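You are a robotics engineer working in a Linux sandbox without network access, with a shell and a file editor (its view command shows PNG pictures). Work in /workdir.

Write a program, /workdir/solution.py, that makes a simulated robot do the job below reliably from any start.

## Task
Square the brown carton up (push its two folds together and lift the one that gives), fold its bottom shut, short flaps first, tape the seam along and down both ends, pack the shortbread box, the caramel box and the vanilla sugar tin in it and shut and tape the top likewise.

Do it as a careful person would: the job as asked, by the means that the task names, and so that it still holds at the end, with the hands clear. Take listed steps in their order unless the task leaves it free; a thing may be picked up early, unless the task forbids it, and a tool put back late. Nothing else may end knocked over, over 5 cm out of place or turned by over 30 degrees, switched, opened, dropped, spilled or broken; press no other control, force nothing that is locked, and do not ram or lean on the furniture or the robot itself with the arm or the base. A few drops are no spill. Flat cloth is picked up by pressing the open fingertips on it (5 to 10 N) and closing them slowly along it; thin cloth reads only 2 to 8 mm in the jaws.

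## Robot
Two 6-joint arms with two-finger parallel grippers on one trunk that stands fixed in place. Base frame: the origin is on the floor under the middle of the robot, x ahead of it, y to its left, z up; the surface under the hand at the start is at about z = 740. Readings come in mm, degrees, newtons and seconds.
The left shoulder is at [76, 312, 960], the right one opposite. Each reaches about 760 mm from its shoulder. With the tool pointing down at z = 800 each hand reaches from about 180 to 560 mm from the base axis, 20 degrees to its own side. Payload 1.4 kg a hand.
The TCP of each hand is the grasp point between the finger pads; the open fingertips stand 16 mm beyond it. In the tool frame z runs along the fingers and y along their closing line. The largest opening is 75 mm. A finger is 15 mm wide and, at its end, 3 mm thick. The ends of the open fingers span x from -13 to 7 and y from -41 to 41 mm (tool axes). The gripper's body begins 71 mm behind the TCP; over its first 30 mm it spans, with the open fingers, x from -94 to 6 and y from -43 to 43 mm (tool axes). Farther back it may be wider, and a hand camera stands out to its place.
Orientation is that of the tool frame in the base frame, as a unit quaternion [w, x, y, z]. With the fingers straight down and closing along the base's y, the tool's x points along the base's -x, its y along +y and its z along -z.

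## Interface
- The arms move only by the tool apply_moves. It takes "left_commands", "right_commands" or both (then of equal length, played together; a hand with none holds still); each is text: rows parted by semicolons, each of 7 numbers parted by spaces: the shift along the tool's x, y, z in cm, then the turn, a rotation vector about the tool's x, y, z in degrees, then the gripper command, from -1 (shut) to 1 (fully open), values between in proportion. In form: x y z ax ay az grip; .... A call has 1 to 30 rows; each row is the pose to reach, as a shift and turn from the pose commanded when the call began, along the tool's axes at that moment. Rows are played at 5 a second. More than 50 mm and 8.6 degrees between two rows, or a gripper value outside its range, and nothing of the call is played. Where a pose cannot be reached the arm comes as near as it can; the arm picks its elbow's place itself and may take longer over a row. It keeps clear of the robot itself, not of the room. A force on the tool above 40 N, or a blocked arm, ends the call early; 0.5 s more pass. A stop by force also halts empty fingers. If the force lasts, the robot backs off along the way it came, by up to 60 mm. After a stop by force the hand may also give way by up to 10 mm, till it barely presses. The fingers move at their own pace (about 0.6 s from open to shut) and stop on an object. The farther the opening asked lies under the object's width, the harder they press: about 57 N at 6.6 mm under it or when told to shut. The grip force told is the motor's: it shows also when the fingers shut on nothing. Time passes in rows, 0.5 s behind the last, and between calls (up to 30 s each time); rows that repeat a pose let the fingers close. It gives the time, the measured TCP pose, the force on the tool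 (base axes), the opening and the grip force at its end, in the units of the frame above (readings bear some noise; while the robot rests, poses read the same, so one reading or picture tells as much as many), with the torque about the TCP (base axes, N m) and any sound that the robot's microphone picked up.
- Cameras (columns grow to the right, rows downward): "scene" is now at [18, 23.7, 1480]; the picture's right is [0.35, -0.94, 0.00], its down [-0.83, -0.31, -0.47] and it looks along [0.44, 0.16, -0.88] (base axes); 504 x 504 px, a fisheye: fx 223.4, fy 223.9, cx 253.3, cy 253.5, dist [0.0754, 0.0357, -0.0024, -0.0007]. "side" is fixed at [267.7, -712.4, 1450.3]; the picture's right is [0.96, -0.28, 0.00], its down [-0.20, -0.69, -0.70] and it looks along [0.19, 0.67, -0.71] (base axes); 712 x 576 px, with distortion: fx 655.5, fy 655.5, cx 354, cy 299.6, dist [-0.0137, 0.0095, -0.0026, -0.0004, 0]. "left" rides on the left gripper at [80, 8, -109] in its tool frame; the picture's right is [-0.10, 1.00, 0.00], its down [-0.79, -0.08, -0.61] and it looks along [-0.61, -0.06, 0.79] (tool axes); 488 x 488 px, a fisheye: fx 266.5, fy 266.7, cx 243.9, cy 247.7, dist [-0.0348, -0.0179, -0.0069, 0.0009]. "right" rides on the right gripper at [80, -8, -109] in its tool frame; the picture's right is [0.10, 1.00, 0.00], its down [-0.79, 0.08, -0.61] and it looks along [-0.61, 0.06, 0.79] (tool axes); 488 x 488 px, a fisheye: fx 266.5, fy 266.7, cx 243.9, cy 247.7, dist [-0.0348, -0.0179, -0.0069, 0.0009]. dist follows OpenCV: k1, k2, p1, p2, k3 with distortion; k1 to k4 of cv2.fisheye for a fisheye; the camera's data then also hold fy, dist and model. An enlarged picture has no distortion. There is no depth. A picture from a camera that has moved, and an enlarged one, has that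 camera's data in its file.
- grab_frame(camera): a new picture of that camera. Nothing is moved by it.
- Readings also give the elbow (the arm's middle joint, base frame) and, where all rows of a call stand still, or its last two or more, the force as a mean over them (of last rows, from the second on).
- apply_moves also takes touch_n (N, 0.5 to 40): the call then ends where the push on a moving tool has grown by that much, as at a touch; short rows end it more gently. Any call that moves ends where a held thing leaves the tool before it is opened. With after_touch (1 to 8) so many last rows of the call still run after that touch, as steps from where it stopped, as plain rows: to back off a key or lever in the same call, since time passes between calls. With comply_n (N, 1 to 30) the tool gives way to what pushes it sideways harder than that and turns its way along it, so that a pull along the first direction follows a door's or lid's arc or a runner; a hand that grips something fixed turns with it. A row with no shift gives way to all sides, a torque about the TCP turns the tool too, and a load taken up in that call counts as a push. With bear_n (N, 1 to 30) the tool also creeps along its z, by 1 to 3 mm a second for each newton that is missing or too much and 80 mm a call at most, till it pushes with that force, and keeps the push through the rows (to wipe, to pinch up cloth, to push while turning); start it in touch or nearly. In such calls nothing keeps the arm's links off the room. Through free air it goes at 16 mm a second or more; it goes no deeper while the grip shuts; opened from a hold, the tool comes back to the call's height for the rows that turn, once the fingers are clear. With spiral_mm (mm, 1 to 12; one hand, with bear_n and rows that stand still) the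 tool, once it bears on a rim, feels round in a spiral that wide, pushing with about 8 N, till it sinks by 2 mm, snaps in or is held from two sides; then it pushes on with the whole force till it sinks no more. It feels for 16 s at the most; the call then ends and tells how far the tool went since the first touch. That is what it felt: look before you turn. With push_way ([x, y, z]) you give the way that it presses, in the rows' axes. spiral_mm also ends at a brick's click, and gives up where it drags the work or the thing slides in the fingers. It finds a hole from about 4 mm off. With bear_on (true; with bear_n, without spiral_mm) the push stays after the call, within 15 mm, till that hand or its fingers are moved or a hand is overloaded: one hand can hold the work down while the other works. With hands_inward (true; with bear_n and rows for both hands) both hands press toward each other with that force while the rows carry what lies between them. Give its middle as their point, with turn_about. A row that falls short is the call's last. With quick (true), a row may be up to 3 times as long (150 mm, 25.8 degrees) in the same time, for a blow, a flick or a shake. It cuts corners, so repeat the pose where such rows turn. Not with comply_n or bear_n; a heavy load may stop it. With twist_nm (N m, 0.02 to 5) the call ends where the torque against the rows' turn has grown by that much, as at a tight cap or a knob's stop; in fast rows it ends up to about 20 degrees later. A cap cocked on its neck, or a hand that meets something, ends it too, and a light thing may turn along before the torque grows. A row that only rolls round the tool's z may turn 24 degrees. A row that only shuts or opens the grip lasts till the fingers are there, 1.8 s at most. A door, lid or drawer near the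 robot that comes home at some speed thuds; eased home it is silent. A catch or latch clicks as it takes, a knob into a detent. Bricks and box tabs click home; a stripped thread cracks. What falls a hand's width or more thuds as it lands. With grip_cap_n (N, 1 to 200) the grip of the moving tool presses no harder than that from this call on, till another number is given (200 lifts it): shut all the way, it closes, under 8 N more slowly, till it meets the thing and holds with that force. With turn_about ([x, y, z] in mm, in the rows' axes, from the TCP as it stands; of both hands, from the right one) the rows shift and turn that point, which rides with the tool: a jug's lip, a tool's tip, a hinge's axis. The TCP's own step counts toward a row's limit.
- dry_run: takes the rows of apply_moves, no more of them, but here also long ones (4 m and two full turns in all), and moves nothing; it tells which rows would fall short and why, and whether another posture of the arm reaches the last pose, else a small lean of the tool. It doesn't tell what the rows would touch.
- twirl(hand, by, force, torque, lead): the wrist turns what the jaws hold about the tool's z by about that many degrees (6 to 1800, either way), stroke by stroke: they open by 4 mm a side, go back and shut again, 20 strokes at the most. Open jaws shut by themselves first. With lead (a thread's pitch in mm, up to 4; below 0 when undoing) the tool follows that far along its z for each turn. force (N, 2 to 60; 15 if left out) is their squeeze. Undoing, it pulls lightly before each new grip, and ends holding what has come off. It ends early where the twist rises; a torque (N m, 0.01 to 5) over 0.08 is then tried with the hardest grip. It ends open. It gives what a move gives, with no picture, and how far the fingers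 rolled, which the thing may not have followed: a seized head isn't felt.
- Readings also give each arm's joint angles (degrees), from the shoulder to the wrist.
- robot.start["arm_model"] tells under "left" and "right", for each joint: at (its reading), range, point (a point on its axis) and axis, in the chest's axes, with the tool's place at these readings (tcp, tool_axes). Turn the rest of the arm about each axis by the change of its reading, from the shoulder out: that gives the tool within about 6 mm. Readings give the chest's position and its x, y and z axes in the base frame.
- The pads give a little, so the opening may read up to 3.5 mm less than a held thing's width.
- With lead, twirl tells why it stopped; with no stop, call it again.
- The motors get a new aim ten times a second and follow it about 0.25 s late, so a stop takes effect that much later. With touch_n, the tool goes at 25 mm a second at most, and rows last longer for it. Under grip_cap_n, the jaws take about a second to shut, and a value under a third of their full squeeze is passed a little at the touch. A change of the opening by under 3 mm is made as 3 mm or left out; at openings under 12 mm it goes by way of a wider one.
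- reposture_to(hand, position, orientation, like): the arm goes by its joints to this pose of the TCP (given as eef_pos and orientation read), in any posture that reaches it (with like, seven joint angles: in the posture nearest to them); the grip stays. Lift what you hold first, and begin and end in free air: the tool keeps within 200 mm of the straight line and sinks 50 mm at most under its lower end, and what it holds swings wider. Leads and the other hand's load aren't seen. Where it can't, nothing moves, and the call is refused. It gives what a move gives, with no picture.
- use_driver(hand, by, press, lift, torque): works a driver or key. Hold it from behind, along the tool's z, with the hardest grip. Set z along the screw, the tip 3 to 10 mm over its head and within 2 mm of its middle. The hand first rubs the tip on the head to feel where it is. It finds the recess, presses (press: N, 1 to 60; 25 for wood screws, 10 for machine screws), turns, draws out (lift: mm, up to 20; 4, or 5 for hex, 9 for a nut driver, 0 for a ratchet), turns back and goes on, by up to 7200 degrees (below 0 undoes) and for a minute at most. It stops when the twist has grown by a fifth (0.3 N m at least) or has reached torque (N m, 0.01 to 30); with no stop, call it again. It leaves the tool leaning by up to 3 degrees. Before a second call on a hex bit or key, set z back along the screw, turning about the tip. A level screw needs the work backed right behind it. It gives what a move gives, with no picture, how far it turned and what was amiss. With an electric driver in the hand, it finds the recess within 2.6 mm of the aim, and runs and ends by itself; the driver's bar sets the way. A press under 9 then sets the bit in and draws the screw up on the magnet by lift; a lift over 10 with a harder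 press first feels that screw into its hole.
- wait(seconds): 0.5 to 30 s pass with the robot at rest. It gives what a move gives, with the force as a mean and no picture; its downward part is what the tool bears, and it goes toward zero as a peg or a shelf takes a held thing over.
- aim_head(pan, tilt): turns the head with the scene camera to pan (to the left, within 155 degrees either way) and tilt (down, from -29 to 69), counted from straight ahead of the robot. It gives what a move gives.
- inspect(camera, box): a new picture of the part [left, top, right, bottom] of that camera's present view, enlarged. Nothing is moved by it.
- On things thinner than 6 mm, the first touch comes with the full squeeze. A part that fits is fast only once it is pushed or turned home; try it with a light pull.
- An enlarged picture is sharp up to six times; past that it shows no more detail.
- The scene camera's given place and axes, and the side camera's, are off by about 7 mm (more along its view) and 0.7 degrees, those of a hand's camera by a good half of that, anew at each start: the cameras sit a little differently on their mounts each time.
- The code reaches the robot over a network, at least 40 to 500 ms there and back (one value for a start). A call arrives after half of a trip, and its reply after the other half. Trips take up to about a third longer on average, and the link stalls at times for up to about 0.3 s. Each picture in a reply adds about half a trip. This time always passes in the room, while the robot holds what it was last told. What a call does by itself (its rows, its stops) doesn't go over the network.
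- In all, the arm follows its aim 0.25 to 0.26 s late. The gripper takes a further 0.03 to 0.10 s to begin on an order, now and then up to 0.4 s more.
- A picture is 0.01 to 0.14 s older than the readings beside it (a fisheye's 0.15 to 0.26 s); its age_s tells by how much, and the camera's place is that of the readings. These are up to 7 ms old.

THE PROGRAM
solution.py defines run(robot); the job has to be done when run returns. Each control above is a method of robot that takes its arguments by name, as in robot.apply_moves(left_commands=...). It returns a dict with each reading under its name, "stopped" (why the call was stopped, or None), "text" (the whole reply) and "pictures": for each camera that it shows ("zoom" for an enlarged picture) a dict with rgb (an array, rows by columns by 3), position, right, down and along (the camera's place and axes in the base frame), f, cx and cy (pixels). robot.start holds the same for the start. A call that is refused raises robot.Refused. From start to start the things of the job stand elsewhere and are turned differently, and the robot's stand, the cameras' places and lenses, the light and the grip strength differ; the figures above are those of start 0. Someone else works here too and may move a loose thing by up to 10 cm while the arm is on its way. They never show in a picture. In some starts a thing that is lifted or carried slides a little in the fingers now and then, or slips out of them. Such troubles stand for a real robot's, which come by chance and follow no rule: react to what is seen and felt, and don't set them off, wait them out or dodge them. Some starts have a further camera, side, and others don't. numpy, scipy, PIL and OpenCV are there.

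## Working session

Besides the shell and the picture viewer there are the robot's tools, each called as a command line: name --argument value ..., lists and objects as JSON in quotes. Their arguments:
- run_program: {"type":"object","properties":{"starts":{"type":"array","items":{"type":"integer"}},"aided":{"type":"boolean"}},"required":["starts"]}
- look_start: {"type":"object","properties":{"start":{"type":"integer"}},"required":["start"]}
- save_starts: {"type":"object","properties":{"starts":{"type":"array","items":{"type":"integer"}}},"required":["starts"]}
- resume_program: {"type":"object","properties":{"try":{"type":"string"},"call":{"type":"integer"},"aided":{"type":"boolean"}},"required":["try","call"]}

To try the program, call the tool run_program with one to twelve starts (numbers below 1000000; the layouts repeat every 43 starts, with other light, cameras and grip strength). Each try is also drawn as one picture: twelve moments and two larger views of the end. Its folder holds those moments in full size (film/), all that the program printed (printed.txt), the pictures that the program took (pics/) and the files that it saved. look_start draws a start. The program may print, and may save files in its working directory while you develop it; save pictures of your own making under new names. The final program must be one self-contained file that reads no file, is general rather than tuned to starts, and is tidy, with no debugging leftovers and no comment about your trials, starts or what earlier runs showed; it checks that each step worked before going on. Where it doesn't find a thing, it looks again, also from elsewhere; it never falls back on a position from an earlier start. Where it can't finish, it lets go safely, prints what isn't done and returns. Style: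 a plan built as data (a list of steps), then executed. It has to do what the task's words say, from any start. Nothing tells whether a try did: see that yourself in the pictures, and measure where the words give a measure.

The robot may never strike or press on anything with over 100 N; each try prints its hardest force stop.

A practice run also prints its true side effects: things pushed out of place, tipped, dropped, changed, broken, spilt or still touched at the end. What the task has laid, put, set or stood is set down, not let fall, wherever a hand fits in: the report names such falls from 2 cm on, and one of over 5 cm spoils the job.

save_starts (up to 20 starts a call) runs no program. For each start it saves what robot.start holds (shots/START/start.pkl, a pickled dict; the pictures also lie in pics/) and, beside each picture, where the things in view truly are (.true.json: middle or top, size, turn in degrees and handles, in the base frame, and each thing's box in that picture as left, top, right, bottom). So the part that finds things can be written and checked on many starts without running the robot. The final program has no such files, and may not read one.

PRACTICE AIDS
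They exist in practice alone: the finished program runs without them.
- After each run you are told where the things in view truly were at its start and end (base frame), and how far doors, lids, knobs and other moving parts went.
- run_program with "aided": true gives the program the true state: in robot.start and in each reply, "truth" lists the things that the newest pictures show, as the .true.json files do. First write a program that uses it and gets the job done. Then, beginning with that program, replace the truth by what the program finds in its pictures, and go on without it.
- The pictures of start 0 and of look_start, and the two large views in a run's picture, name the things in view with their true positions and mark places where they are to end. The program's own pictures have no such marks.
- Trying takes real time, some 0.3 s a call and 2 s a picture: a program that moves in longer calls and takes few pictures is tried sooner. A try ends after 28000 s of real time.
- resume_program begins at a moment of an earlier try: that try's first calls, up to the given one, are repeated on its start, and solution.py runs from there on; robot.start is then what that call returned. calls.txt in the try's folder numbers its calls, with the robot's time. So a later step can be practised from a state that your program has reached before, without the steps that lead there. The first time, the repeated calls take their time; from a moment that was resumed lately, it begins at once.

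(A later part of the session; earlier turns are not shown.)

```bash
cd /workdir/dev; cat strokes.py
```

```text
# ---------------------------------------------------------------- the carton
#
# A standing carton's frame lies in the middle of its walls' upper rim, with x along the seam to the
# robot's left. Its sides count from there: 0 left end, 1 near side, 2 right end, 3 far side.
# A lying carton's frame lies on the table under its middle, with x from its open end away.

HALF = (112.0, 76.5)
WALL, FLAP, CARD = 101.0, 75.0, 3.0
TALL, SHORT = WALL + FLAP + 0.5, WALL + CARD
PINCH_OPENING, PINCH_RADIUS = 64.0, 52.0
CLAMP_SPOT = vec(-28, 0, 28)
SLIDE_LAG = 6.0
FINGERS = np.array([(x, side * y, z) for x, y, z in ((-4, 3, TIP), (7, 3, TIP), (-50, 15, -34), (7, 15, -34))
                    for side in (1, -1)])


def hinge(carton, side):
    """A frame on the middle of a flap's crease: x outward, y along the crease."""
    return (carton * Pose(R=turn(Z, 90 * side))).along(HALF[side % 2], 0, 0)


def on_flap(crease, angle, radius, along=0.0):
    return crease.at(-radius * sin(angle), along, radius * cos(angle))


def flap_panel(side, angle):
    crease, half = hinge(Pose(), side).along(0.5, 0, 1.5 * (side % 2)), HALF[1 - side % 2] - 1.5
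    return crease.at(0, -half, 0), 2 * half * crease.R[:, 1], on_flap(crease, angle, FLAP) - crease.p


def carton_panels(flaps, height, skew=90):
    walls = [(crease.at(1.5, -half, 0), 2 * half * crease.R[:, 1], -height * Z)
             for side in range(4) for crease, half in [(hinge(Pose(), side), HALF[1 - side % 2] + 1.5)]]
    shear = np.array([X, (cos(skew), sin(skew), 0), Z])
    return [np.array(panel) @ shear for panel in walls + [flap_panel(side, angle) for side, angle in enumerate(flaps)]]


def tube_panels(skew, length=TALL + FLAP):
    """The lying, open carton, with its ends' walls raised to an angle."""
    rise = 2 * HALF[1] * vec(0, -cos(skew), sin(skew))
    corners = [vec(-length / 2, y, 3) for y in (HALF[0], -HALF[0])]
    corners += [corners[1] + rise, corners[0] + rise]
    return [(a, b - a, length * X) for a, b in zip(corners, corners[1:] + corners[:1])]


def ground(carton):
    """The frame on the table under a standing carton, with x away from the robot."""
    return flat_pose(*carton.p[:2], TABLE, carton.yaw - 90)


def finger(flat, along, y, z, lean, tilt):
    """Shut fingers beside a lying carton, leaning their tips to its left and forward."""
    return tip_at(flat.at(along, y, z), flat.R @ turn(Y, -tilt) @ turn(X, lean) @ DOWN)


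def drag_strokes(flat, goal, along, tilt):
    """Slides the flat carton under a fingertip of each hand."""
    way = unit(goal.p - flat.p)
    return {hand: [Key(finger(frame, along, 110 * s - 75, z, -20 * s, tilt), push * (0.7 * pull * way - Z))
                   for frame, z, push, pull in ((flat, 60, 0, 0), (flat, 15, 0, 0), (flat, 3, 4, 0), (goal, 3, 4, 1),
                                                (goal, 3, 2, 0), (goal, 60, 0, 0))] for hand, s in SIGN.items()}


def beside_fold(flat, hand, gap, z, along, tilt):
    return finger(flat, along, *((HALF[0] + gap, z, -22) if hand == "left" else (-265 - gap, z, 0)), tilt)


def squeeze_keys(flat, along, tilt, push, angle, lean=0):
    """A fingertip against each fold of the carton, when its right wall has risen to an angle."""
    y, z = -112 - 152 * cos(angle), (152 - angle / 4) * sin(angle)
    return {"left": Key(finger(flat, along, 111 + angle / 20, 0, -22 - angle / 12, tilt),
                        -push * flat.R[:, 1] - (3 + push / 6) * Z),
            "right": Key(finger(flat, along, y, z, lean, tilt), push * flat.R[:, 1] - max(0, 2 - angle) * Z)}


def squeeze_strokes(flat, along, tilt):
    """Pushes the flat carton's folds together and follows the right one up."""
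    rows = [squeeze_keys(flat, along, tilt, *row) for row in (
        (3, 0), (9, 1), (16, 4), (4, 45), (3, 60, -3), (3, 75, -6), (2, 85, -9), (2, 95, -10))]
    rows += [{"left": finger(flat, along, 118, 4, -30, tilt), "right": finger(flat, along, y, z, 0, tilt)}
             for y, z in ((-170, 135), (-205, 132), (-250, 150))]
    return {hand: [beside_fold(flat, hand, -25, 60, along, tilt)] + [row[hand] for row in rows] for hand in HANDS}


def overturn_strokes(tube, skew, shift, along, tilt):
    """Raises the leaning walls by their crest and tips them over so far that they spring back to square.

    The left hand keeps the carton from sliding until the crest can be pressed down.
    """
    def crest(angle, slid, out=0.0, push=0.0, pin=0.0):
        point = tube.at(along, -112 - slid - 150 * cos(angle), 4 + 150 * sin(angle))
        R = tube.R @ turn(Y, -tilt) @ turn(X, np.interp(angle, (50, 95), (0, -42))) @ DOWN
        force = tube.R @ (push * vec(0, sin(angle), cos(angle)) + pin * vec(0, cos(angle), -sin(angle)))
        return Key(Pose(point - R @ vec(0, 7 + out, -14), R), force, point)

    def foot(y, z, lean=-30, push=0.0):
        return Key(finger(tube, along, y, z, lean, tilt), -push * tube.R[:, 1])

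    left = [foot(135, 50), foot(124, 10), foot(117, 6)]
    right = [Key(crest(skew, 0, 25).pose.moved(50 * Z)), crest(skew, 0, 25), crest(skew, 0, 5)]
    for angle, share, push, pin in ((50, 0.1, 1.5, 0), (70, 0.5, 2.5, 0), (88, 1, 3, 1), (100, 1, 3, 7)):
        if angle > skew + 5 or pin > 1:
            left.append(foot(111 - share * shift, 7, min(-30, -0.45 * angle), push / sin(angle) + 0.5))
            right.append(crest(angle, share * shift, 0, push, pin))
    over = [crest(angle, shift, out, push, pin) for angle, out, push, pin in (
        (112, 0, 2.5, 6), (128, 0, 3, 4), (115, 0, 1, 0), (100, 0, 0, 0), (88, 0, 0, 0), (85, 40, 0, 0))]
    return {"left": left, "right": right}, foot(135 - shift, 90, -45), over


def laid(height):
    """A standing carton's frame in that of the same carton lying on its near side."""
    return Pose(((FLAP - height) / 2, 0, HALF[1] + 1.5), aim(-X, Y))


def tipped(carton, height, angle):
    """A standing carton tipped about the lower edge of its near side."""
    return carton.turned(carton.R[:, 0], -angle, carton.at(0, HALF[1] + 1.5, -height))


def raising(lying, goal, height, bend, sag):
    """From lying to standing at a goal: rows of the carton's pose, the pinched flap's outward bend and the push down on it.

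    The carton hangs with its foot nearly under the fingers; it is carried so, set down and then turned about its foot.
    To spare the wrist, the flap is bent outward at the start and may sag inward at the end.
    """
    risen, top = tipped(lying * laid(height), height, -90), math.degrees(math.atan2(height + PINCH_RADIUS, 2 * HALF[1]))
    return [(tipped(risen.blend(goal, share), height, 90 - angle).moved(lift * Z), flap, push)
            for angle, share, lift, flap, push in (
                (0, 0, 0, bend, 0), (top / 2, 0, 2, max(12, bend - 24), 0), (top - 11, 1, 18, 24, 0), (top - 10, 1, 5, 24, 1),
                (top + 6, 1, 7, 14, 2.5), (top / 2 + 47, 1, 6, 6 - sag / 2, 2), (90, 1, 1, -sag, 2))]


def flap_grip(carton, side, facing, roll, along, bend=0.0, flap=None):
    """The tool pinching a flap: facing one way along the crease, leaning along it by roll, and bent outward.

    The flap is bent as far as the tool, unless an angle is given for it.
    """
    point = on_flap(hinge(carton, side), -(bend if flap is None else flap), PINCH_RADIUS, along)
    return Pose(point, hinge(carton, side).R @ turn(Y, bend) @ turn(X, roll) @ aim(-Z, facing * Y))


def pinch_stroke(path, side, grip):
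    """Comes on to a flap, pinches it and carries the carton along a path."""
    (start, bend, _), balls = path[0], hand_balls(PINCH_OPENING)[:14]
    reaching = flap_grip(start, side, *grip, bend, 0)
    centres = hinge(start, side).local(reaching.at(balls[:, :3]))
    depth = FLAP - np.min((centres[:, 2] - balls[:, 3])[(centres[:, 0] < 0) & (np.abs(centres[:, 1]) < HALF[0] + 10)])
    outside = reaching.moved((depth + 16) * start.R[:, 2])
    keys = [Key(flap_grip(pose, side, *grip, flap), -push * Z) for pose, flap, push in path]
    return [outside.moved(60 * (1 - start.R[2, 2]) * Z), outside, reaching, *keys,
            keys[-1].pose.moved(50 * Z - 22 * keys[-1].pose.R[:, 2])]


def pull_stroke(carton, goal, side, grip):
    """Pinches an upright flap and slides the standing carton to a goal."""
    return pinch_stroke([(carton, 0, 0), (goal, 0, 0), (goal, 0, 2)], side, grip)


def tow_stroke(carton, goal, spot, push, heading, tilt):
    """Presses on a spot of the carton's top and takes it along to a goal."""
    way = unit(goal.at(*spot, 0) - carton.at(*spot, 0))
    return [Key(finger(pose.along(*spot, 0).turned(Z, heading - 90), 0, 0, z, 0, tilt), share * push * (0.25 * pull * way - Z))
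            for pose, z, share, pull in ((carton, 80, 0, 0), (carton, 35, 0, 0), (carton, 5, 1, 0), (goal, 5, 1, 1))]


def rolling(start, goal, follow):
    """The tall carton rolled away from the robot on to its far side: rows of its middle and of how far the hands have turned.

    Start and goal lie on the table under its middle, with x forward.
    The hands follow it up to an angle; then its edge is set down and the table turns it the rest of the way.
    """
    def posed(angle, share, lift):
        forward = up * (sin(angle) - 1) - ahead * cos(angle)
        middle = share * forward * X + (ahead * sin(angle) + up * cos(angle) + lift) * Z
        return start.blend(goal, share) * Pose(middle, turn(Y, angle)), min(angle, follow)

    ahead, up, last = HALF[1] + 1.5, TALL / 2, min(follow, 80)
    return [posed(*row) for row in ((0, 0, 0), (8, 0, 10), (last / 2, 0.45, 14), (last, 1, 12), (last, 1, 0),
                                    (45 + last / 2, 1, -2), (90, 1, -4))]


def clamp_stroke(hand, path, roll, lean, tilt):
    """One hand's part in clamping the carton's ends between the fingertips and taking it along a path.

    The fingertips lie behind its centre of mass, so that its weight turns it the same way.
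    """
    s = SIGN[hand]

    def key(row, gap, push, lift=0.0):
        pose, turned = row
        seam = pose.R[:, 1]
        R = np.column_stack([cross(seam, Z), seam, Z]) @ turn(Y, turned - tilt) @ turn(X, -s * lean) @ turn(Z, s * roll)
        return Key(tip_at(pose.at(CLAMP_SPOT + s * (HALF[0] + 4 + gap) * Y) + lift * Z, R @ DOWN), -s * push * seam)

    return [key(path[0], 40, 0, 40), key(path[0], 14, 0), key(path[0], 0, 2), *(key(row, 0, 7) for row in path),
            key(path[-1], 3, 0, 4), key(path[-1], 35, 0, 25)]


def fold_stroke(carton, side, first, roll, tilt, slope):
    """Folds a flap from an angle by pressing down, first on its rim with a slope of the shut fingers, then with their tips.

    The hand is rolled about itself and tilted along the crease; it leans inward as far as the slope asks.
    A short flap is bent past level; over a long one the hand rises to clear the other.
    """
    crease, long = hinge(carton, side), side % 2
    R = turn(X, tilt) @ turn(Z, roll) @ aim(-Z, X)
    slopes = np.radians(np.arange(120))
    reach = -FINGERS @ R.T @ np.array([np.sin(slopes), 0 * slopes, np.cos(slopes)])
    own = np.argmax(reach[4:].max(0) >= reach[:4].max(0))
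    end, root = FINGERS[reach[:4, own].argmax()], FINGERS[4 + reach[4:, own].argmax()]
    R = turn(Y, slope - own) @ R
    flank = end + 22 * (root - end) / np.linalg.norm((R @ (root - end))[::2])
    along = np.clip(R[1] @ (end - vec(-25, 0, -60)), -45, 45)
    angles = [first - 5, first - 5, first, max(first + 5, 14), max(first + 8, 38), 90 - slope]
    if long:
        rows = zip(angles + [76, 84, 90, 93], (0, 0, 16, 16, 14, 12, 12, 13, 13, 15), [25, -2] + [0] * 8, [0] * 6 + [10, 20, 24, 24])
    else:
        rows = zip(angles + [82, 92, 108, 124], (0, 0, 12, 12, 7, 6, 6, 6, 7, 7), [25, -2] + [0] * 8, [0] * 10)
    keys = []
    for angle, push, lift, rise in rows:
        axes = turn(Y, rise) @ R
        if angle <= 90 - slope:
            touching, radius = flank, FLAP
        else:
            touching, radius = min(FINGERS[:4], key=lambda corner: axes @ corner @ vec(cos(angle), 0, sin(angle))), 53
        point = on_flap(crease, angle, radius, along + R[1] @ (touching - end)) + (lift + CARD * long) * Z
        keys.append(Key(Pose(point - crease.R @ axes @ touching, crease.R @ axes), -push * Z, point))
    return keys


def crimp_stroke(carton, side, facing, tilt, along):
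    """Presses a half-folded short flap into the carton with one fingertip, while the other comes down outside the wall."""
    crease = hinge(carton, side)
    R = crease.R @ turn(X, -facing * tilt) @ aim(-Z, facing * Y)
    return [Key(tip_at(crease.at(-inset, facing * along, up), R), -push * Z)
            for inset, up, push in ((5, 85, 0), (5, 35, 0), (5, 0, 4), (9, -30, 6))]


# ---------------------------------------------------------------- the tape gun
#
# Its frame has x from the handle to the roller and z up as it lies on its side.

GUN_WEIGHT, GUN_CENTRE = 4.3, vec(35, 0, 0)
GUN_BALLS = np.array([(a, -20, 0, 17) for a in range(-140, -10, 25)]
                     + [(39 + 32 * cos(t), 6 + 32 * sin(t), c, 24) for t in range(0, 360, 45) for c in (-8, 8)]
                     + [(a, b, c, 14) for a, b in ((100, -35), (125, -35), (140, -49)) for c in (-16, 16)], float)


def gun_grip(lean, working=True):
    """The tool on the handle, in the gun's frame; for work its camera looks toward the roll."""
    return Pose((-48 if working else -55, -20, 0), turn(Y, -lean) @ aim(-Z, X if working else -X))


def reaching(pose):
    return [pose.along(0, 0, -65), pose]


def lifting(pose):
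    return [pose.moved(18 * Z), reaching(pose)[0]]


def gun_balls(grip):
    return [np.column_stack([grip.local(GUN_BALLS[:, :3]), GUN_BALLS[:, 3]])]


def gun_at(carton, along, up, slant):
    """The gun over the seam's line, with its roller at a place and its handle rising at a slant."""
    R = turn(Y, -slant) @ np.column_stack([-X, Z, Y])
    return carton * Pose(vec(along, 0, up) - R @ GUN_ROLLER, R)


def tape_stroke(carton, grip, places):
    """Keys from rows of the roller's place, the slant and the pushes along the seam and down."""
    return [Key(gun_at(carton, along, up, slant) * grip, carton.R @ vec(forward, 0, -down), carton.at(along, 0, up))
            for along, up, slant, forward, down in places]


def up_the_end(push):
    return (-150, -55, 110, 0, 0), (-123, -55, 110, 0, 0), (-123, -55, 110, push, 0), (-123, -5, 105, push, 0)


def down_the_end(push):
    return (124, -10, 38, 0, 1), (123, -13, 38, -push / 2, 1), (123, -20, 38, -push, 1), (123, -58, 38, -push, 1)


def cutting(slant):
    return (123, -58, 48, -6, 1), (123, -58, slant, -5, 0)


ON_TO_THE_TOP = (-122, 12, 95, 2, 0), (-110, 22, 85, 0, 0), (-98, 19, 80, 0, 1), (-92, 16, 80, 1, 5), (-55, 16, 80, 1, 7)
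ALONG_THE_SEAM = (-20, 16, 65, 1, 7), (20, 16, 50, 1, 7), (60, 16, 42, 1, 7), (95, 16, 38, 1, 7)
OVER_THE_EDGE = (110, 16, 38, 1, 5), (117, 14, 38, 1, 3), (123, 6, 38, 0, 2)
OFF_THE_END = (126, -58, 55, 0, 0), (150, -50, 55, 0, 0), (160, 40, 55, 0, 0)
PIN_OPENING = 42.0
PINS = [*product([0], (60, 72), (-70, -62, -55, -78)), *product([180], (60, 72), (-55, -70))]


def hold_stroke(carton, pitch, yaw):
    """Presses both long flaps down near the left end, with a fingertip on each."""
    R = carton.R @ turn(Z, yaw) @ turn(Y, 90 - pitch) @ aim(-Z, X)
    return [Key(Pose(carton.at(75, 0, up) - R @ vec(5, 0, TIP), R), -push * Z)
            for up, push in ((75, 0), (45, 0), (25, 8), (8, 15), (4, 18))]


def pin_stroke(carton, roll, lean, heading):
    """Pins the carton to the table with both fingers, and draws it toward the roller; unrolled, they hold it best."""
    R = carton.R @ turn(Z, heading) @ turn(Y, lean) @ turn(Z, roll) @ DOWN
    return [Key(tip_at(carton.at(70 - roll / 10, -55, up), R), carton.R @ vec(pull, 0, -push))
            for up, push, pull in ((45, 0, 0), (12, 0, 0), (7, 18, 0), (7, 18, 3))]


# ---------------------------------------------------------------- the goods
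#
# Their frames lie in their middles, with x along their length.

GRIP_DEPTH = 22.0


def goods_grip(size, ahead, facing, pitch=0, tilt=0, twist=0):
    """The tool on a box's long sides, some way ahead of its middle, with the camera facing one of its ends.

    A tilt or twist across the box is gone once the fingers have shut: the box turns to lie flat between them.
    """
    return tip_at(vec(facing * ahead, 0, size[2] / 2 - GRIP_DEPTH + abs(tilt) / 7),
                  turn(Z, twist) @ turn(X, tilt) @ turn(Y, pitch) @ aim(-Z, facing * X))


def goods_balls(size, grip):
    centres = np.outer(np.linspace(-1, 1, 5) * (size[0] / 2 - 18), X)
    return np.column_stack([grip.local(centres), np.full(5, math.hypot(*size[1:]) / 2 - 3)])


def lane_stroke(carton, size, lane, facing, lean):
    """Lowers a box lengthwise on to one side of the floor.

    The hand weaves, so that first its heel and then its camera pass the short flaps, and tilts away from the wall.
    """
    end, tilt = 2 * CARD + size[2] - GRIP_DEPTH + 3.5, math.copysign(8, lane)
    keys = [tip_at(carton.at(facing * ahead, share * lane, up - SHORT),
                   carton.R @ turn(X, share * tilt - lean * (up > 150)) @ aim(-Z, facing * X))
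            for ahead, share, up in ((12, 0, 202 + size[2] - GRIP_DEPTH), (12, 0, 165), (12, 0, 105), (6, 0.6, 90), (-12, 1, 78),
                                     (-12, 1, 56), (-3, 1, end + 8), (-3, 1, end))]
    return keys + [Key(keys[-1], -3 * Z)]


def top_stroke(carton, size, base, lean):
    """Lays a box crosswise on the others, out of the short flaps' way; the near flap passes between hand and camera."""
    end = 2 * CARD + base + size[2] - GRIP_DEPTH
    keys = [tip_at(carton.at(0, 24, up - SHORT), carton.R @ turn(X, -lean * (up > 150)) @ aim(-Z, Y))
            for up in (204 + size[2] - GRIP_DEPTH, 165, 125, end + 8, end)]
    return keys + [Key(keys[-1], -3 * Z)]
```

```bash
cd /workdir/dev; cat bench.py; cat final.py; cat dbg.py
```

```text
# ---------------------------------------------------------------- the bench

SURVEY_POSTURES = ((-4, 16, 107, 75, 40, -28), (-12, 5, 135, 25, 36, 48), (17, -26, 146, -3, 41, 58),
                   (20, -17, 149, 7, 90, 78), (54, 22, 107, 48, 144, 19), (45, 38, 75, 65, 113, -9),
                   (54, 51, 49, 62, 95, 40), (56, -26, 98, 78, 99, 16), (31, -1, 123, 19, 129, -31),
                   (67, 11, 118, 48, 114, -94))

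SEAM = [(x, CARD) for x in range(-80, 81, 20)]
LEFT_END = [(HALF[0] + 2, z) for z in (-28, -33, -38)]

Form = namedtuple("Form", "pose size skew flaps", defaults=(None,))
Form.__doc__ = "How the carton is: lying, with its length, or standing, with its rim's height and its flaps' angles."


def with_flaps(form, angle, *sides):
    return form._replace(flaps=tuple(angle if side in sides else form.flaps[side] for side in range(4)))


def is_shut(form):
    return bool(form.flaps) and min(form.flaps) >= 90


def panels_of(form):
    return carton_panels(form.flaps, form.size, form.skew) if form.flaps else tube_panels(form.skew, form.size)


def flap_rim(corner, u, v, pitch=6.0):
    return np.vstack([line(corner, corner + v, pitch), line(corner + u, corner + u + v, pitch),
                      line(corner + v, corner + u + v, pitch)])


def looks_of(form):
    """The carton's edges that show in a picture, and how well they have to match it."""
    panels = panels_of(form)
    if not form.flaps:
        return (FLAT_CARTON, 0.35) if form.skew < 10 else (Shape(panels, plain=True), 0.25)
    if is_shut(form):
        walls = block(vec(*HALF, form.size / 2) + CARD / 2, (0, 0, (CARD - form.size) / 2))
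        tape = block((HALF[0] + 2, 24, 25), (0, 0, CARD - 24.5))
        return Shape(walls + tape, Shape(walls).wire, True), 0.17
    lines = [flap_rim(*flap) for flap in panels[4:]]
    for (corner, u, v), angle in zip(panels, form.flaps):
        lines += [line(corner, corner + v), line(corner + v, corner + u + v)] + [line(corner, corner + u)] * (angle > 25)
    return Shape(panels, np.vstack(lines), True), 0.17


class Bench:
    """What is known of the table and the things on it, and the looks that keep it up to date."""

    def __init__(self, rig):
        self.rig, self.boxes = rig, rig.boxes
        self.edge, self.edges, self.gun = None, None, None
        self.forms, self.fallen = [], set()

    @property
    def form(self):
        return self.forms[0]

    @property
    def carton(self):
        return self.form.pose

    def aside(self, *hands, wide=False):
        """Takes hands out of the head's view."""
        for hand in hands:
            s = SIGN[hand]
            self.rig.travel(hand, Pose((200, 560 * s, 1000), turn(Z, 60 * s) @ DOWN) if wide
                            else Pose((290, 390 * s, 1000), DOWN))

    def calibrate(self):
        """Finds, from pictures of the table by all cameras, how the arms and cameras differ from their readings."""
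        rig = self.rig
        rig.adopt(rig.bias, Pose())
        self.boxes.update(low=(Pose((450, 0, 780)), vec(300, 700, 40)), high=(Pose((720, 0, 890)), vec(220, 700, 150)))
        rig.set_jaws(75, *HANDS)
        self.aside(*HANDS, wide=True)
        rig.call("aim_head", pan=0, tilt=58)
        rig.look()
        views = [rig.look(vec(450, y, TABLE), radius) for y, radius in ((-120, 340), (270, 350), (-480, 385))]
        shots = []
        for hand in HANDS:
            for q in SURVEY_POSTURES:
                rig.travel(hand, rig.bias[hand].true(tool_at(hand, q)))
                view = rig.snapshot(hand)
                shots.append((hand, rig.read(hand), view))
            self.aside(hand, wide=True)
        rig.adopt(*calibrate(views, shots))

    def survey(self):
        """Finds the table's edge, the leaflet, the goods and the gun with their boards, and the flat carton."""
        self.aside(*HANDS, wide=True)
        view = self.rig.look()
        self.edge = table_edge(view)
        score, foot, lean = find_leaflet(Edges(view))
        if score < 0.5:
            raise Trouble("the leaflet was not found")
        sheet = vec(22, LEAFLET_WIDTH / 2, LEAFLET_HEIGHT / 2)
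        self.boxes["leaflet"] = (foot * Pose(R=turn(Y, lean))).along(20, 0, sheet[2]), sheet
        middle = [self.find_goods(name) for name in GOODS][1]
        for name, size, load in (("goods board", GOODS_BOARD, middle), ("gun board", GUN_BOARD, self.find_gun(view))):
            guess = flat_pose(*load.p[:2], TABLE + size[2] / 2, load.yaw)
            self.boxes[name] = self.find(name, [(Shape(block(size / 2)[-1:]), 0.4, guess)], 30, 12)[0], size / 2
        self.expect(Form(flat_pose(415, -75, TABLE, -5), TALL + FLAP, 2))
        self.find_carton(140, 35)
        for name in ("low", "high"):
            self.boxes.pop(name, None)

    def find(self, name, candidates, shift, swing, hand=None):
        """The pose and the number of the best of some shapes, each given with the match it needs and a guess.

        The first look is the head's, or that of a hand over the thing. The next ones go farther afield.
        """
        points = np.vstack([guess.at(shape.wire[:, :3]) for shape, _, guess in candidates])
        middle = (points.min(0) + points.max(0)) / 2
        size = np.linalg.norm(points - middle, axis=1).max()
        for attempt in range(3):
            if attempt:
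                self.aside(*HANDS, wide=True)
                shift, swing = max(shift, 125), max(swing, 35)
            if hand and not attempt:
                view = self.rig.glance(hand)
            else:
                view = self.rig.look(middle, size + 0.6 * shift) if attempt < 2 else self.look_over(middle)
            self.edges = Edges(view)
            fits = [fit(self.edges, shape, guess, shift, swing, 5 + shift / 45) for shape, _, guess in candidates]
            spare = [score - needed for (score, _), (_, needed, _) in zip(fits, candidates)]
            if max(spare) > (0 if attempt or hand else 0.03):
                return fits[np.argmax(spare)][1], np.argmax(spare)
        raise Trouble("the %s was not found" % name)

    def look_over(self, point):
        """A picture of a place by the camera of the nearer hand."""
        hand = "left" if point[1] > 0 else "right"
        out = unit((point - arm_base(hand)) * (1, 1, 0))
        reach = np.clip((point - arm_base(hand)) @ out - 160, 230, 380)
        self.rig.travel(hand, Pose(arm_base(hand) + reach * out + 40 * Z, aim(-Z, -out)))
        view = self.rig.glance(hand)
        self.aside(hand, wide=True)
        return view

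    def level_at(self, point, board):
        """The height at which a thing rests: on its board, across the board's edge or on the table."""
        if board not in self.boxes:
            return BOARD_TOP
        frame, half = self.boxes[board]
        return np.interp(np.max(np.abs(frame.local(point)[:2]) - half[:2]), (-10, 30), (BOARD_TOP, TABLE))

    def find_goods(self, name):
        """Finds one of the goods by its colour and edges; one that has fallen may lie on any face."""
        (size, colour), upright = GOODS[name], Pose(R=turn(Y, 90))
        ways = [(size / 2, Pose()), (size[[0, 2, 1]] / 2, Pose()), (size / 2, upright)][:3 if name in self.fallen else 1]
        for attempt in range(3):
            if attempt:
                self.aside(*HANDS, wide=True)
            last = self.boxes[name][0].p if name in self.boxes else vec(500, 200, TABLE)
            view = self.rig.look() if attempt < 2 else self.look_over(last)
            guess = spot(view, colour, BOARD_TOP + 0.7 * size[2])
            edges = Edges(self.rig.look(guess, 90) if attempt < 2 else view)
            fits = []
            for half, way in ways:
                extent = np.abs(way.R @ half)
                start = flat_pose(*guess[:2], self.level_at(guess, "goods board") + extent[2], 0)
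                score, pose = fit(edges, Shape(block(extent)), start, extent[2] - 6, 90, 5)
                fits.append((score * (top_share(edges.view, pose, extent, colour) > 0.2), pose * way, half))
            score, pose, half = fits[np.argmax([found[0] + 0.08 * (found is fits[0]) for found in fits])]
            print('  goods',name[:5],[round(f[0],2) for f in fits],fm([*pose.p,pose.yaw]),fm([*TRUTH[name]['centre'],TRUTH[name]['yaw']]) if name in TRUTH else '')
            if score > 0.28:
                self.boxes[name] = pose, half
                return pose
        raise Trouble("the %s was not found" % name)

    def refind_goods(self, name, hand):
        """A closer look at one of the goods from a hand over it; the head looks for it if it is gone."""
        pose, half = self.boxes[name]
        level = flat_pose(*pose.p, Pose(R=aim(Z, cross(pose.R[:, 1], Z))).yaw)
        way, view = level.inv() * pose, self.rig.glance(hand)
        extent = np.abs(way.R @ half)
        score, level = fit(Edges(view), Shape(block(extent)), level, 16, 10, 4)
        print('   refind %.2f top %.2f'%(score,top_share(view, level, extent, GOODS[name][1])), fm([*level.p[:2],level.yaw]), fm([*TRUTH[name]['centre'],TRUTH[name]['yaw']]) if name in TRUTH else '')
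        if score < 0.3 or top_share(view, level, extent, GOODS[name][1]) < 0.2:
            raise Trouble("the %s is not where it was" % name)
        self.boxes[name] = level * way, half
        return level * way

    def in_carton(self, name):
        """Whether the right hand, from over the open carton, sees one of the goods in it."""
        inside = self.carton.at(level_grid((-90, 90), (-65, 65), 55 - SHORT, 3))
        s = share(self.rig.glance("right"), inside, GOODS[name][1]); print('   inside %.2f'%s)
        return s > 0.04

    def note_gun(self, pose):
        self.gun, self.boxes["gun"] = pose, (pose, vec(155, 62, 29))
        return pose

    def find_gun(self, view=None, hand=None):
        """The gun, by its colour in a whole picture, or else near where it was."""
        guess, shift, swing = self.gun, 20, 15
        if view:
            x, y, _ = spot(view, RED, 795)
            guess = flat_pose(x, y, self.level_at(vec(x, y, 0), "gun board") + GUN_LEVEL, 0)
            shift, swing = 120, 180 if "gun" in self.fallen else 40
        return self.note_gun(self.find("tape gun", [(GUN, 0.45, guess)], shift, swing, hand)[0])

    def expect(self, *forms):
        """Notes the forms that the carton may have by now, the likeliest first."""
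        corners = np.array([corner + a * u + b * v for corner, u, v in panels_of(forms[0]) for a in (0, 1) for b in (0, 1)])
        low, high = corners.min(0), corners.max(0)
        self.forms, self.boxes["carton"] = forms, (forms[0].pose.along(*(low + high) / 2), (high - low) / 2)

    def find_carton(self, shift=20, swing=10):
        """Finds the carton, and which of the expected forms it has; it is not shut unless it shows its tape."""
        forms = self.forms
        pose, best = self.find("carton", [(*looks_of(form), form.pose) for form in forms], shift, swing)
        self.expect(forms[best]._replace(pose=pose))
        if is_shut(self.form) and not all(map(is_shut, forms)) and not self.shows_tape(SEAM):
            self.expect(*(form for form in forms if not is_shut(form)))
            return self.find_carton(shift, swing)
        return pose

    def measure_flap(self, side, angles):
        """Finds, in the last picture of the carton, which of some angles a flap has come to rest at."""
        def score(angle):
            panels = panels_of(with_flaps(self.form, angle, side))
            wire = flap_rim(*panels[4 + side], 4)
            wire = wire[unhidden(wire[:, :3], self.carton.local(self.edges.view.pose.p), panels)]
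            return self.edges.at(self.carton.at(wire[:, :3]), wire[:, 3:] @ self.carton.R.T, 1.5) if len(wire) else 0.0

        self.expect(with_flaps(self.form, max(angles, key=score), side))
        return self.form.flaps[side]

    def shows_tape(self, places):
        """Whether the last picture of the carton has tape at places on the seam's line: tinted or shiny beside the card."""
        def shades(y):
            points = self.carton.at([[(x, y + dy, z) for dy in (-6, 0, 6)] for x, z in places])
            return np.log(np.median(self.edges.view.sample(points), axis=1) + 10)

        steps = np.array([shades(0) - shades(y) for y in (-50, 50)])
        contrast = np.min(np.ptp(steps, axis=2) + np.maximum(steps.mean(2), 0), axis=0)
        print('   tape',fm(contrast,2))
        return np.median(contrast) > 0.12


def carry_out(job, what, step, *arguments):
    """Does a step, and begins it anew after trouble. Tells whether it has worked out."""
    for job.attempt in range(ATTEMPTS):
        try:
            if job.attempt:
                job.recover()
            step(job, *arguments)
            return True
        except Exception as trouble:
            print("Trying to %s: %s" % (what, trouble))
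    return False


def run(robot):
    job = Job(robot)
    for number, step in enumerate(PLAN):
        if not carry_out(job, *step):
            for ending in ENDING:
                carry_out(job, *ending)
            print("Not done:", "; ".join(what for what, *_ in PLAN[number:]))
            return
    print("The carton is packed and taped.")


# ======================= dev only
np.set_printoptions(precision=1, suppress=True, linewidth=200)
TRUTH = {}; CALLS=[0]; FRAME=[Pose()]
def fm(v,n=0): return '('+' '.join('%.*f'%(n,x) for x in v)+')'
_call=Rig.call
def _counted(self,name,**a):
    r=_call(self,name,**a); CALLS[0]+=1
    for t in r.get('truth') or []: TRUTH[t['name'].replace('brown carton ', '').replace('brown ','')] = t
    if r.get('stopped') and 'touch_n' not in a: print('   !stop',CALLS[0],str(r['stopped'])[:70]); show(self,'',st=True)
    for l in r['text'].split('\n'):
        if any(w in l for w in ('out of reach','leant','slid','slip','left the')) or l.startswith('heard') and set(l[6:].replace(',',' ').split())-{'rip'}: print('   !',CALLS[0],l[:130])
    return r
Rig.call=_counted
def show(rig, tag='', hands=HANDS, st=False):
    s = '%-7s' % (tag,); F=FRAME[0]
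    for h in hands:
        p = rig.pose(h)
        s += ' %s%s F%s' % (h[0].upper(), fm(F.local(p.at(0,0,16))), fm(rig.force(h)@F.R))
        if 0.3<rig.opening(h)<74: s+=' o%.1f'%rig.opening(h)
    print(s, end='' if st else '\n')
    if st: state('',keys=st)
def state(tag='', keys=True):
    T=TRUTH; s = ' <%s> ' % tag
    if 'carton' in T: s += 'c%s y%.0f t%s ' % (fm(FRAME[0].local(T['carton']['centre'])), T['carton']['yaw'], T['carton']['tilt'])
    for k in sorted(T, key=lambda k: k.split()[::-1]):
        if 'now' in T[k]:
            n=''.join(w[0] for w in k.split()[:2])
            if (keys is True and (abs(T[k]['now'])>2 and n not in('bw','rw') or n=='lw')) or (keys is not True and n in keys): s += '%s=%.0f ' % (n, T[k]['now'])
    print(s)
def ctruth():
    """middle of the walls; x toward the left wall, y toward the back wall"""
    g=lambda n:vec(*TRUTH[n]['centre'])
    l,r=g('left wall'),g('right wall'); c=(l+r)/2; x=unit(l-r); y=g('back wall')-g('carton'); y=unit(y-x*(x@y))
    return Pose(c,np.column_stack([x,y,np.cross(x,y)]))
def gtruth():
    g=TRUTH['red tape gun']; c=vec(*g['centre']); h=vec(*g['handles'][0])-c
    return flat_pose(*c, math.degrees(math.atan2(-h[1],-h[0]))-10.4)
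SIDE=[None]
def side(rig,point,size):
    if SIDE[0] is None:
        try: SIDE[0]=View(rig.call('grab_frame',camera='side')['pictures']['side'])
        except Exception: SIDE[0]=False
    v=SIDE[0]
    if not v: return
    uv=v.project(np.array(point,float)); r=size/2*v.f[0]/np.linalg.norm(point-v.pose.p)
    rig.call('inspect',camera='side',box=[int(a) for a in (max(0,uv[0]-r*1.23),max(0,uv[1]-r),min(712,uv[0]+r*1.23),min(576,uv[1]+r))])
def ck(job,name):
    import pickle,base64,io,zlib
    rig=job.rig; job.bench.edges=None if name[0]!='!' else job.bench.edges; keep=rig.robot,rig.now; rig.robot=rig.now=None
    if rig.head is not None: rig.head.rgb=None
    G=globals()
    class P(pickle.Pickler):
        def persistent_id(self,o): return o.__name__ if isinstance(o,type) and G.get(o.__name__) is o and o.__module__==__name__ else None
    b=io.BytesIO(); P(b).dump((CALLS[0],FRAME[0],job)); rig.robot,rig.now=keep
    open('ck_%s.txt'%name,'w').write("{'calls':%d,'data':%r}"%(CALLS[0],base64.b64encode(zlib.compress(b.getvalue())).decode()))
def boot(robot):
    import pickle,base64,io,zlib
    if 'RESUME' not in globals(): return Job(robot)
    G=globals()
    class U(pickle.Unpickler):
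        def persistent_load(self,n): return G[n]
    CALLS[0],FRAME[0],old=U(io.BytesIO(zlib.decompress(base64.b64decode(RESUME['data'])))).load()
    job=Job(robot)
    for new,o in ((job.rig,old.rig),(job.bench,old.bench),(job,old)):
        new.__dict__.update({k:v for k,v in o.__dict__.items() if k not in('rig','bench','robot','now')})
    return job
def struth(H):
    c=ctruth(); x=c.R[:,0]*(1 if c.R[1,0]>0 else -1)
    return flat_pose(*c.p[:2],740+H,math.degrees(math.atan2(x[1],x[0])))
_find=Bench.find; _fit=fit; SC=[]; QUIET=[False]
def fit(*a,**k):
    r=_fit(*a,**k); SC.append(r[0]); return r
def _f(self,name,cands,shift,swing,hand=None):
    SC.clear(); P,k=_find(self,name,cands,shift,swing,hand); T=None; n=len(cands); extra=''
    try:
        if name=='carton':
            f=self.forms[k]; extra='sk%.0f %s'%(f.skew,'' if f.flaps else 'lying')
            if f.flaps: T=struth(f.size)
            else: c=TRUTH['carton']; T=flat_pose(*c['centre'][:2],740,wrap(c['yaw']+90,180))
        elif name=='tape gun': T=gtruth()
    except KeyError: pass
    if not QUIET[0] or len(SC)>n: print('  see %s %s sc %.2f%s %s'%(name[:9],fm([*P.p[:2],P.yaw]),max(SC[-n:]),' (retry %.2f)'%max(SC[:n]) if len(SC)>n else '',extra), '' if T is None else 'err '+fm([*(P.p-T.p)[:2],wrap(P.yaw-T.yaw,180)],1))
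    return P,k
Bench.find=_f
def spy(cls,name):
    f=getattr(cls,name); depth=spy.depth
    def g(self,*a,**k):
        depth[0]+=1
        try: r=f(self,*a,**k)
        finally: depth[0]-=1
        if depth[0]==0 and not QUIET[0]: print('  plan',name,str(('%.0f'%r[0],r[1],*[list(x) for x in r[2:]]) if isinstance(r,tuple) else r).replace(' | z 0.00 0.00 1.00',''))
        return r
    setattr(cls,name,g)
spy.depth=[0]
for n in('crimping','folding','taping','sealing_place','overturning','clamping','raising','rolling','parking','packing_place','relaying','towing','pulling','squeezing'): spy(Planner,n)
def tip_angle():
    c=ctruth(); return c
def cstate(tag=''):
    c=ctruth(); x=c.R[:,0]; f=cross(x,Z); print('   <%s> mid%s head %.0f roll %.0f ang %.0f lw %.0f'%(tag,fm(c.p),math.degrees(math.atan2(x[1],x[0])),math.degrees(math.asin(x[2])),math.degrees(math.atan2(c.R[:,1]@f,c.R[2,1])),TRUTH['left wall']['now']))

def gun_err(job):
    """true gun in the frame of the believed gun: centre shift, dip and yaw of the handle"""
    g=TRUTH['red tape gun']; P=job.rig.pose('right')*job.held['right'][1].inv()
    c=P.local(g['centre']); h=unit(P.local(g['handles'][0])-c); h0=unit((-93,-17,0))
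    R=Rotation.align_vectors([h],[h0])[0].as_matrix()
    return 'dc%s rot%s droller%s'%(fm(c),fm(rotvec(R)),fm(Pose(c,R).at(GUN_ROLLER)-GUN_ROLLER))
def roller(job):
    G=job.rig.pose('right')*job.held['right'][1].inv(); C=job.bench.carton; d=-G.R[:,0]@C.R
    return 'roller%s slant %.0f F%s'%(fm(C.local(G.at(GUN_ROLLER))),math.degrees(math.atan2(d[2],d[0])),fm(job.rig.force('right')@C.R))

def drive(robot,first=0,last=99):
    import time,traceback
    job=boot(robot)
    for number,(what,step,*arguments) in list(enumerate(PLAN))[first:last]:
        for job.attempt in range(ATTEMPTS):
            print('== %d %s [%d] call %d t %.0f cpu %.0f'%(number,what,job.attempt,CALLS[0],job.rig.now['clock'],time.process_time()))
            try:
                step(job,*arguments); break
            except Exception as trouble:
                print("TROUBLE",repr(trouble),'@',[f.name for f in traceback.extract_tb(trouble.__traceback__)][1:]); state()
                try: job.recover()
                except Exception as t2: print('TROUBLE in recover',t2)
        else:
            print('GAVE UP'); return job
        e=job.bench.edges; ck(job,str(number+1)); job.bench.edges=e
    print('FINISHED'); return job
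```

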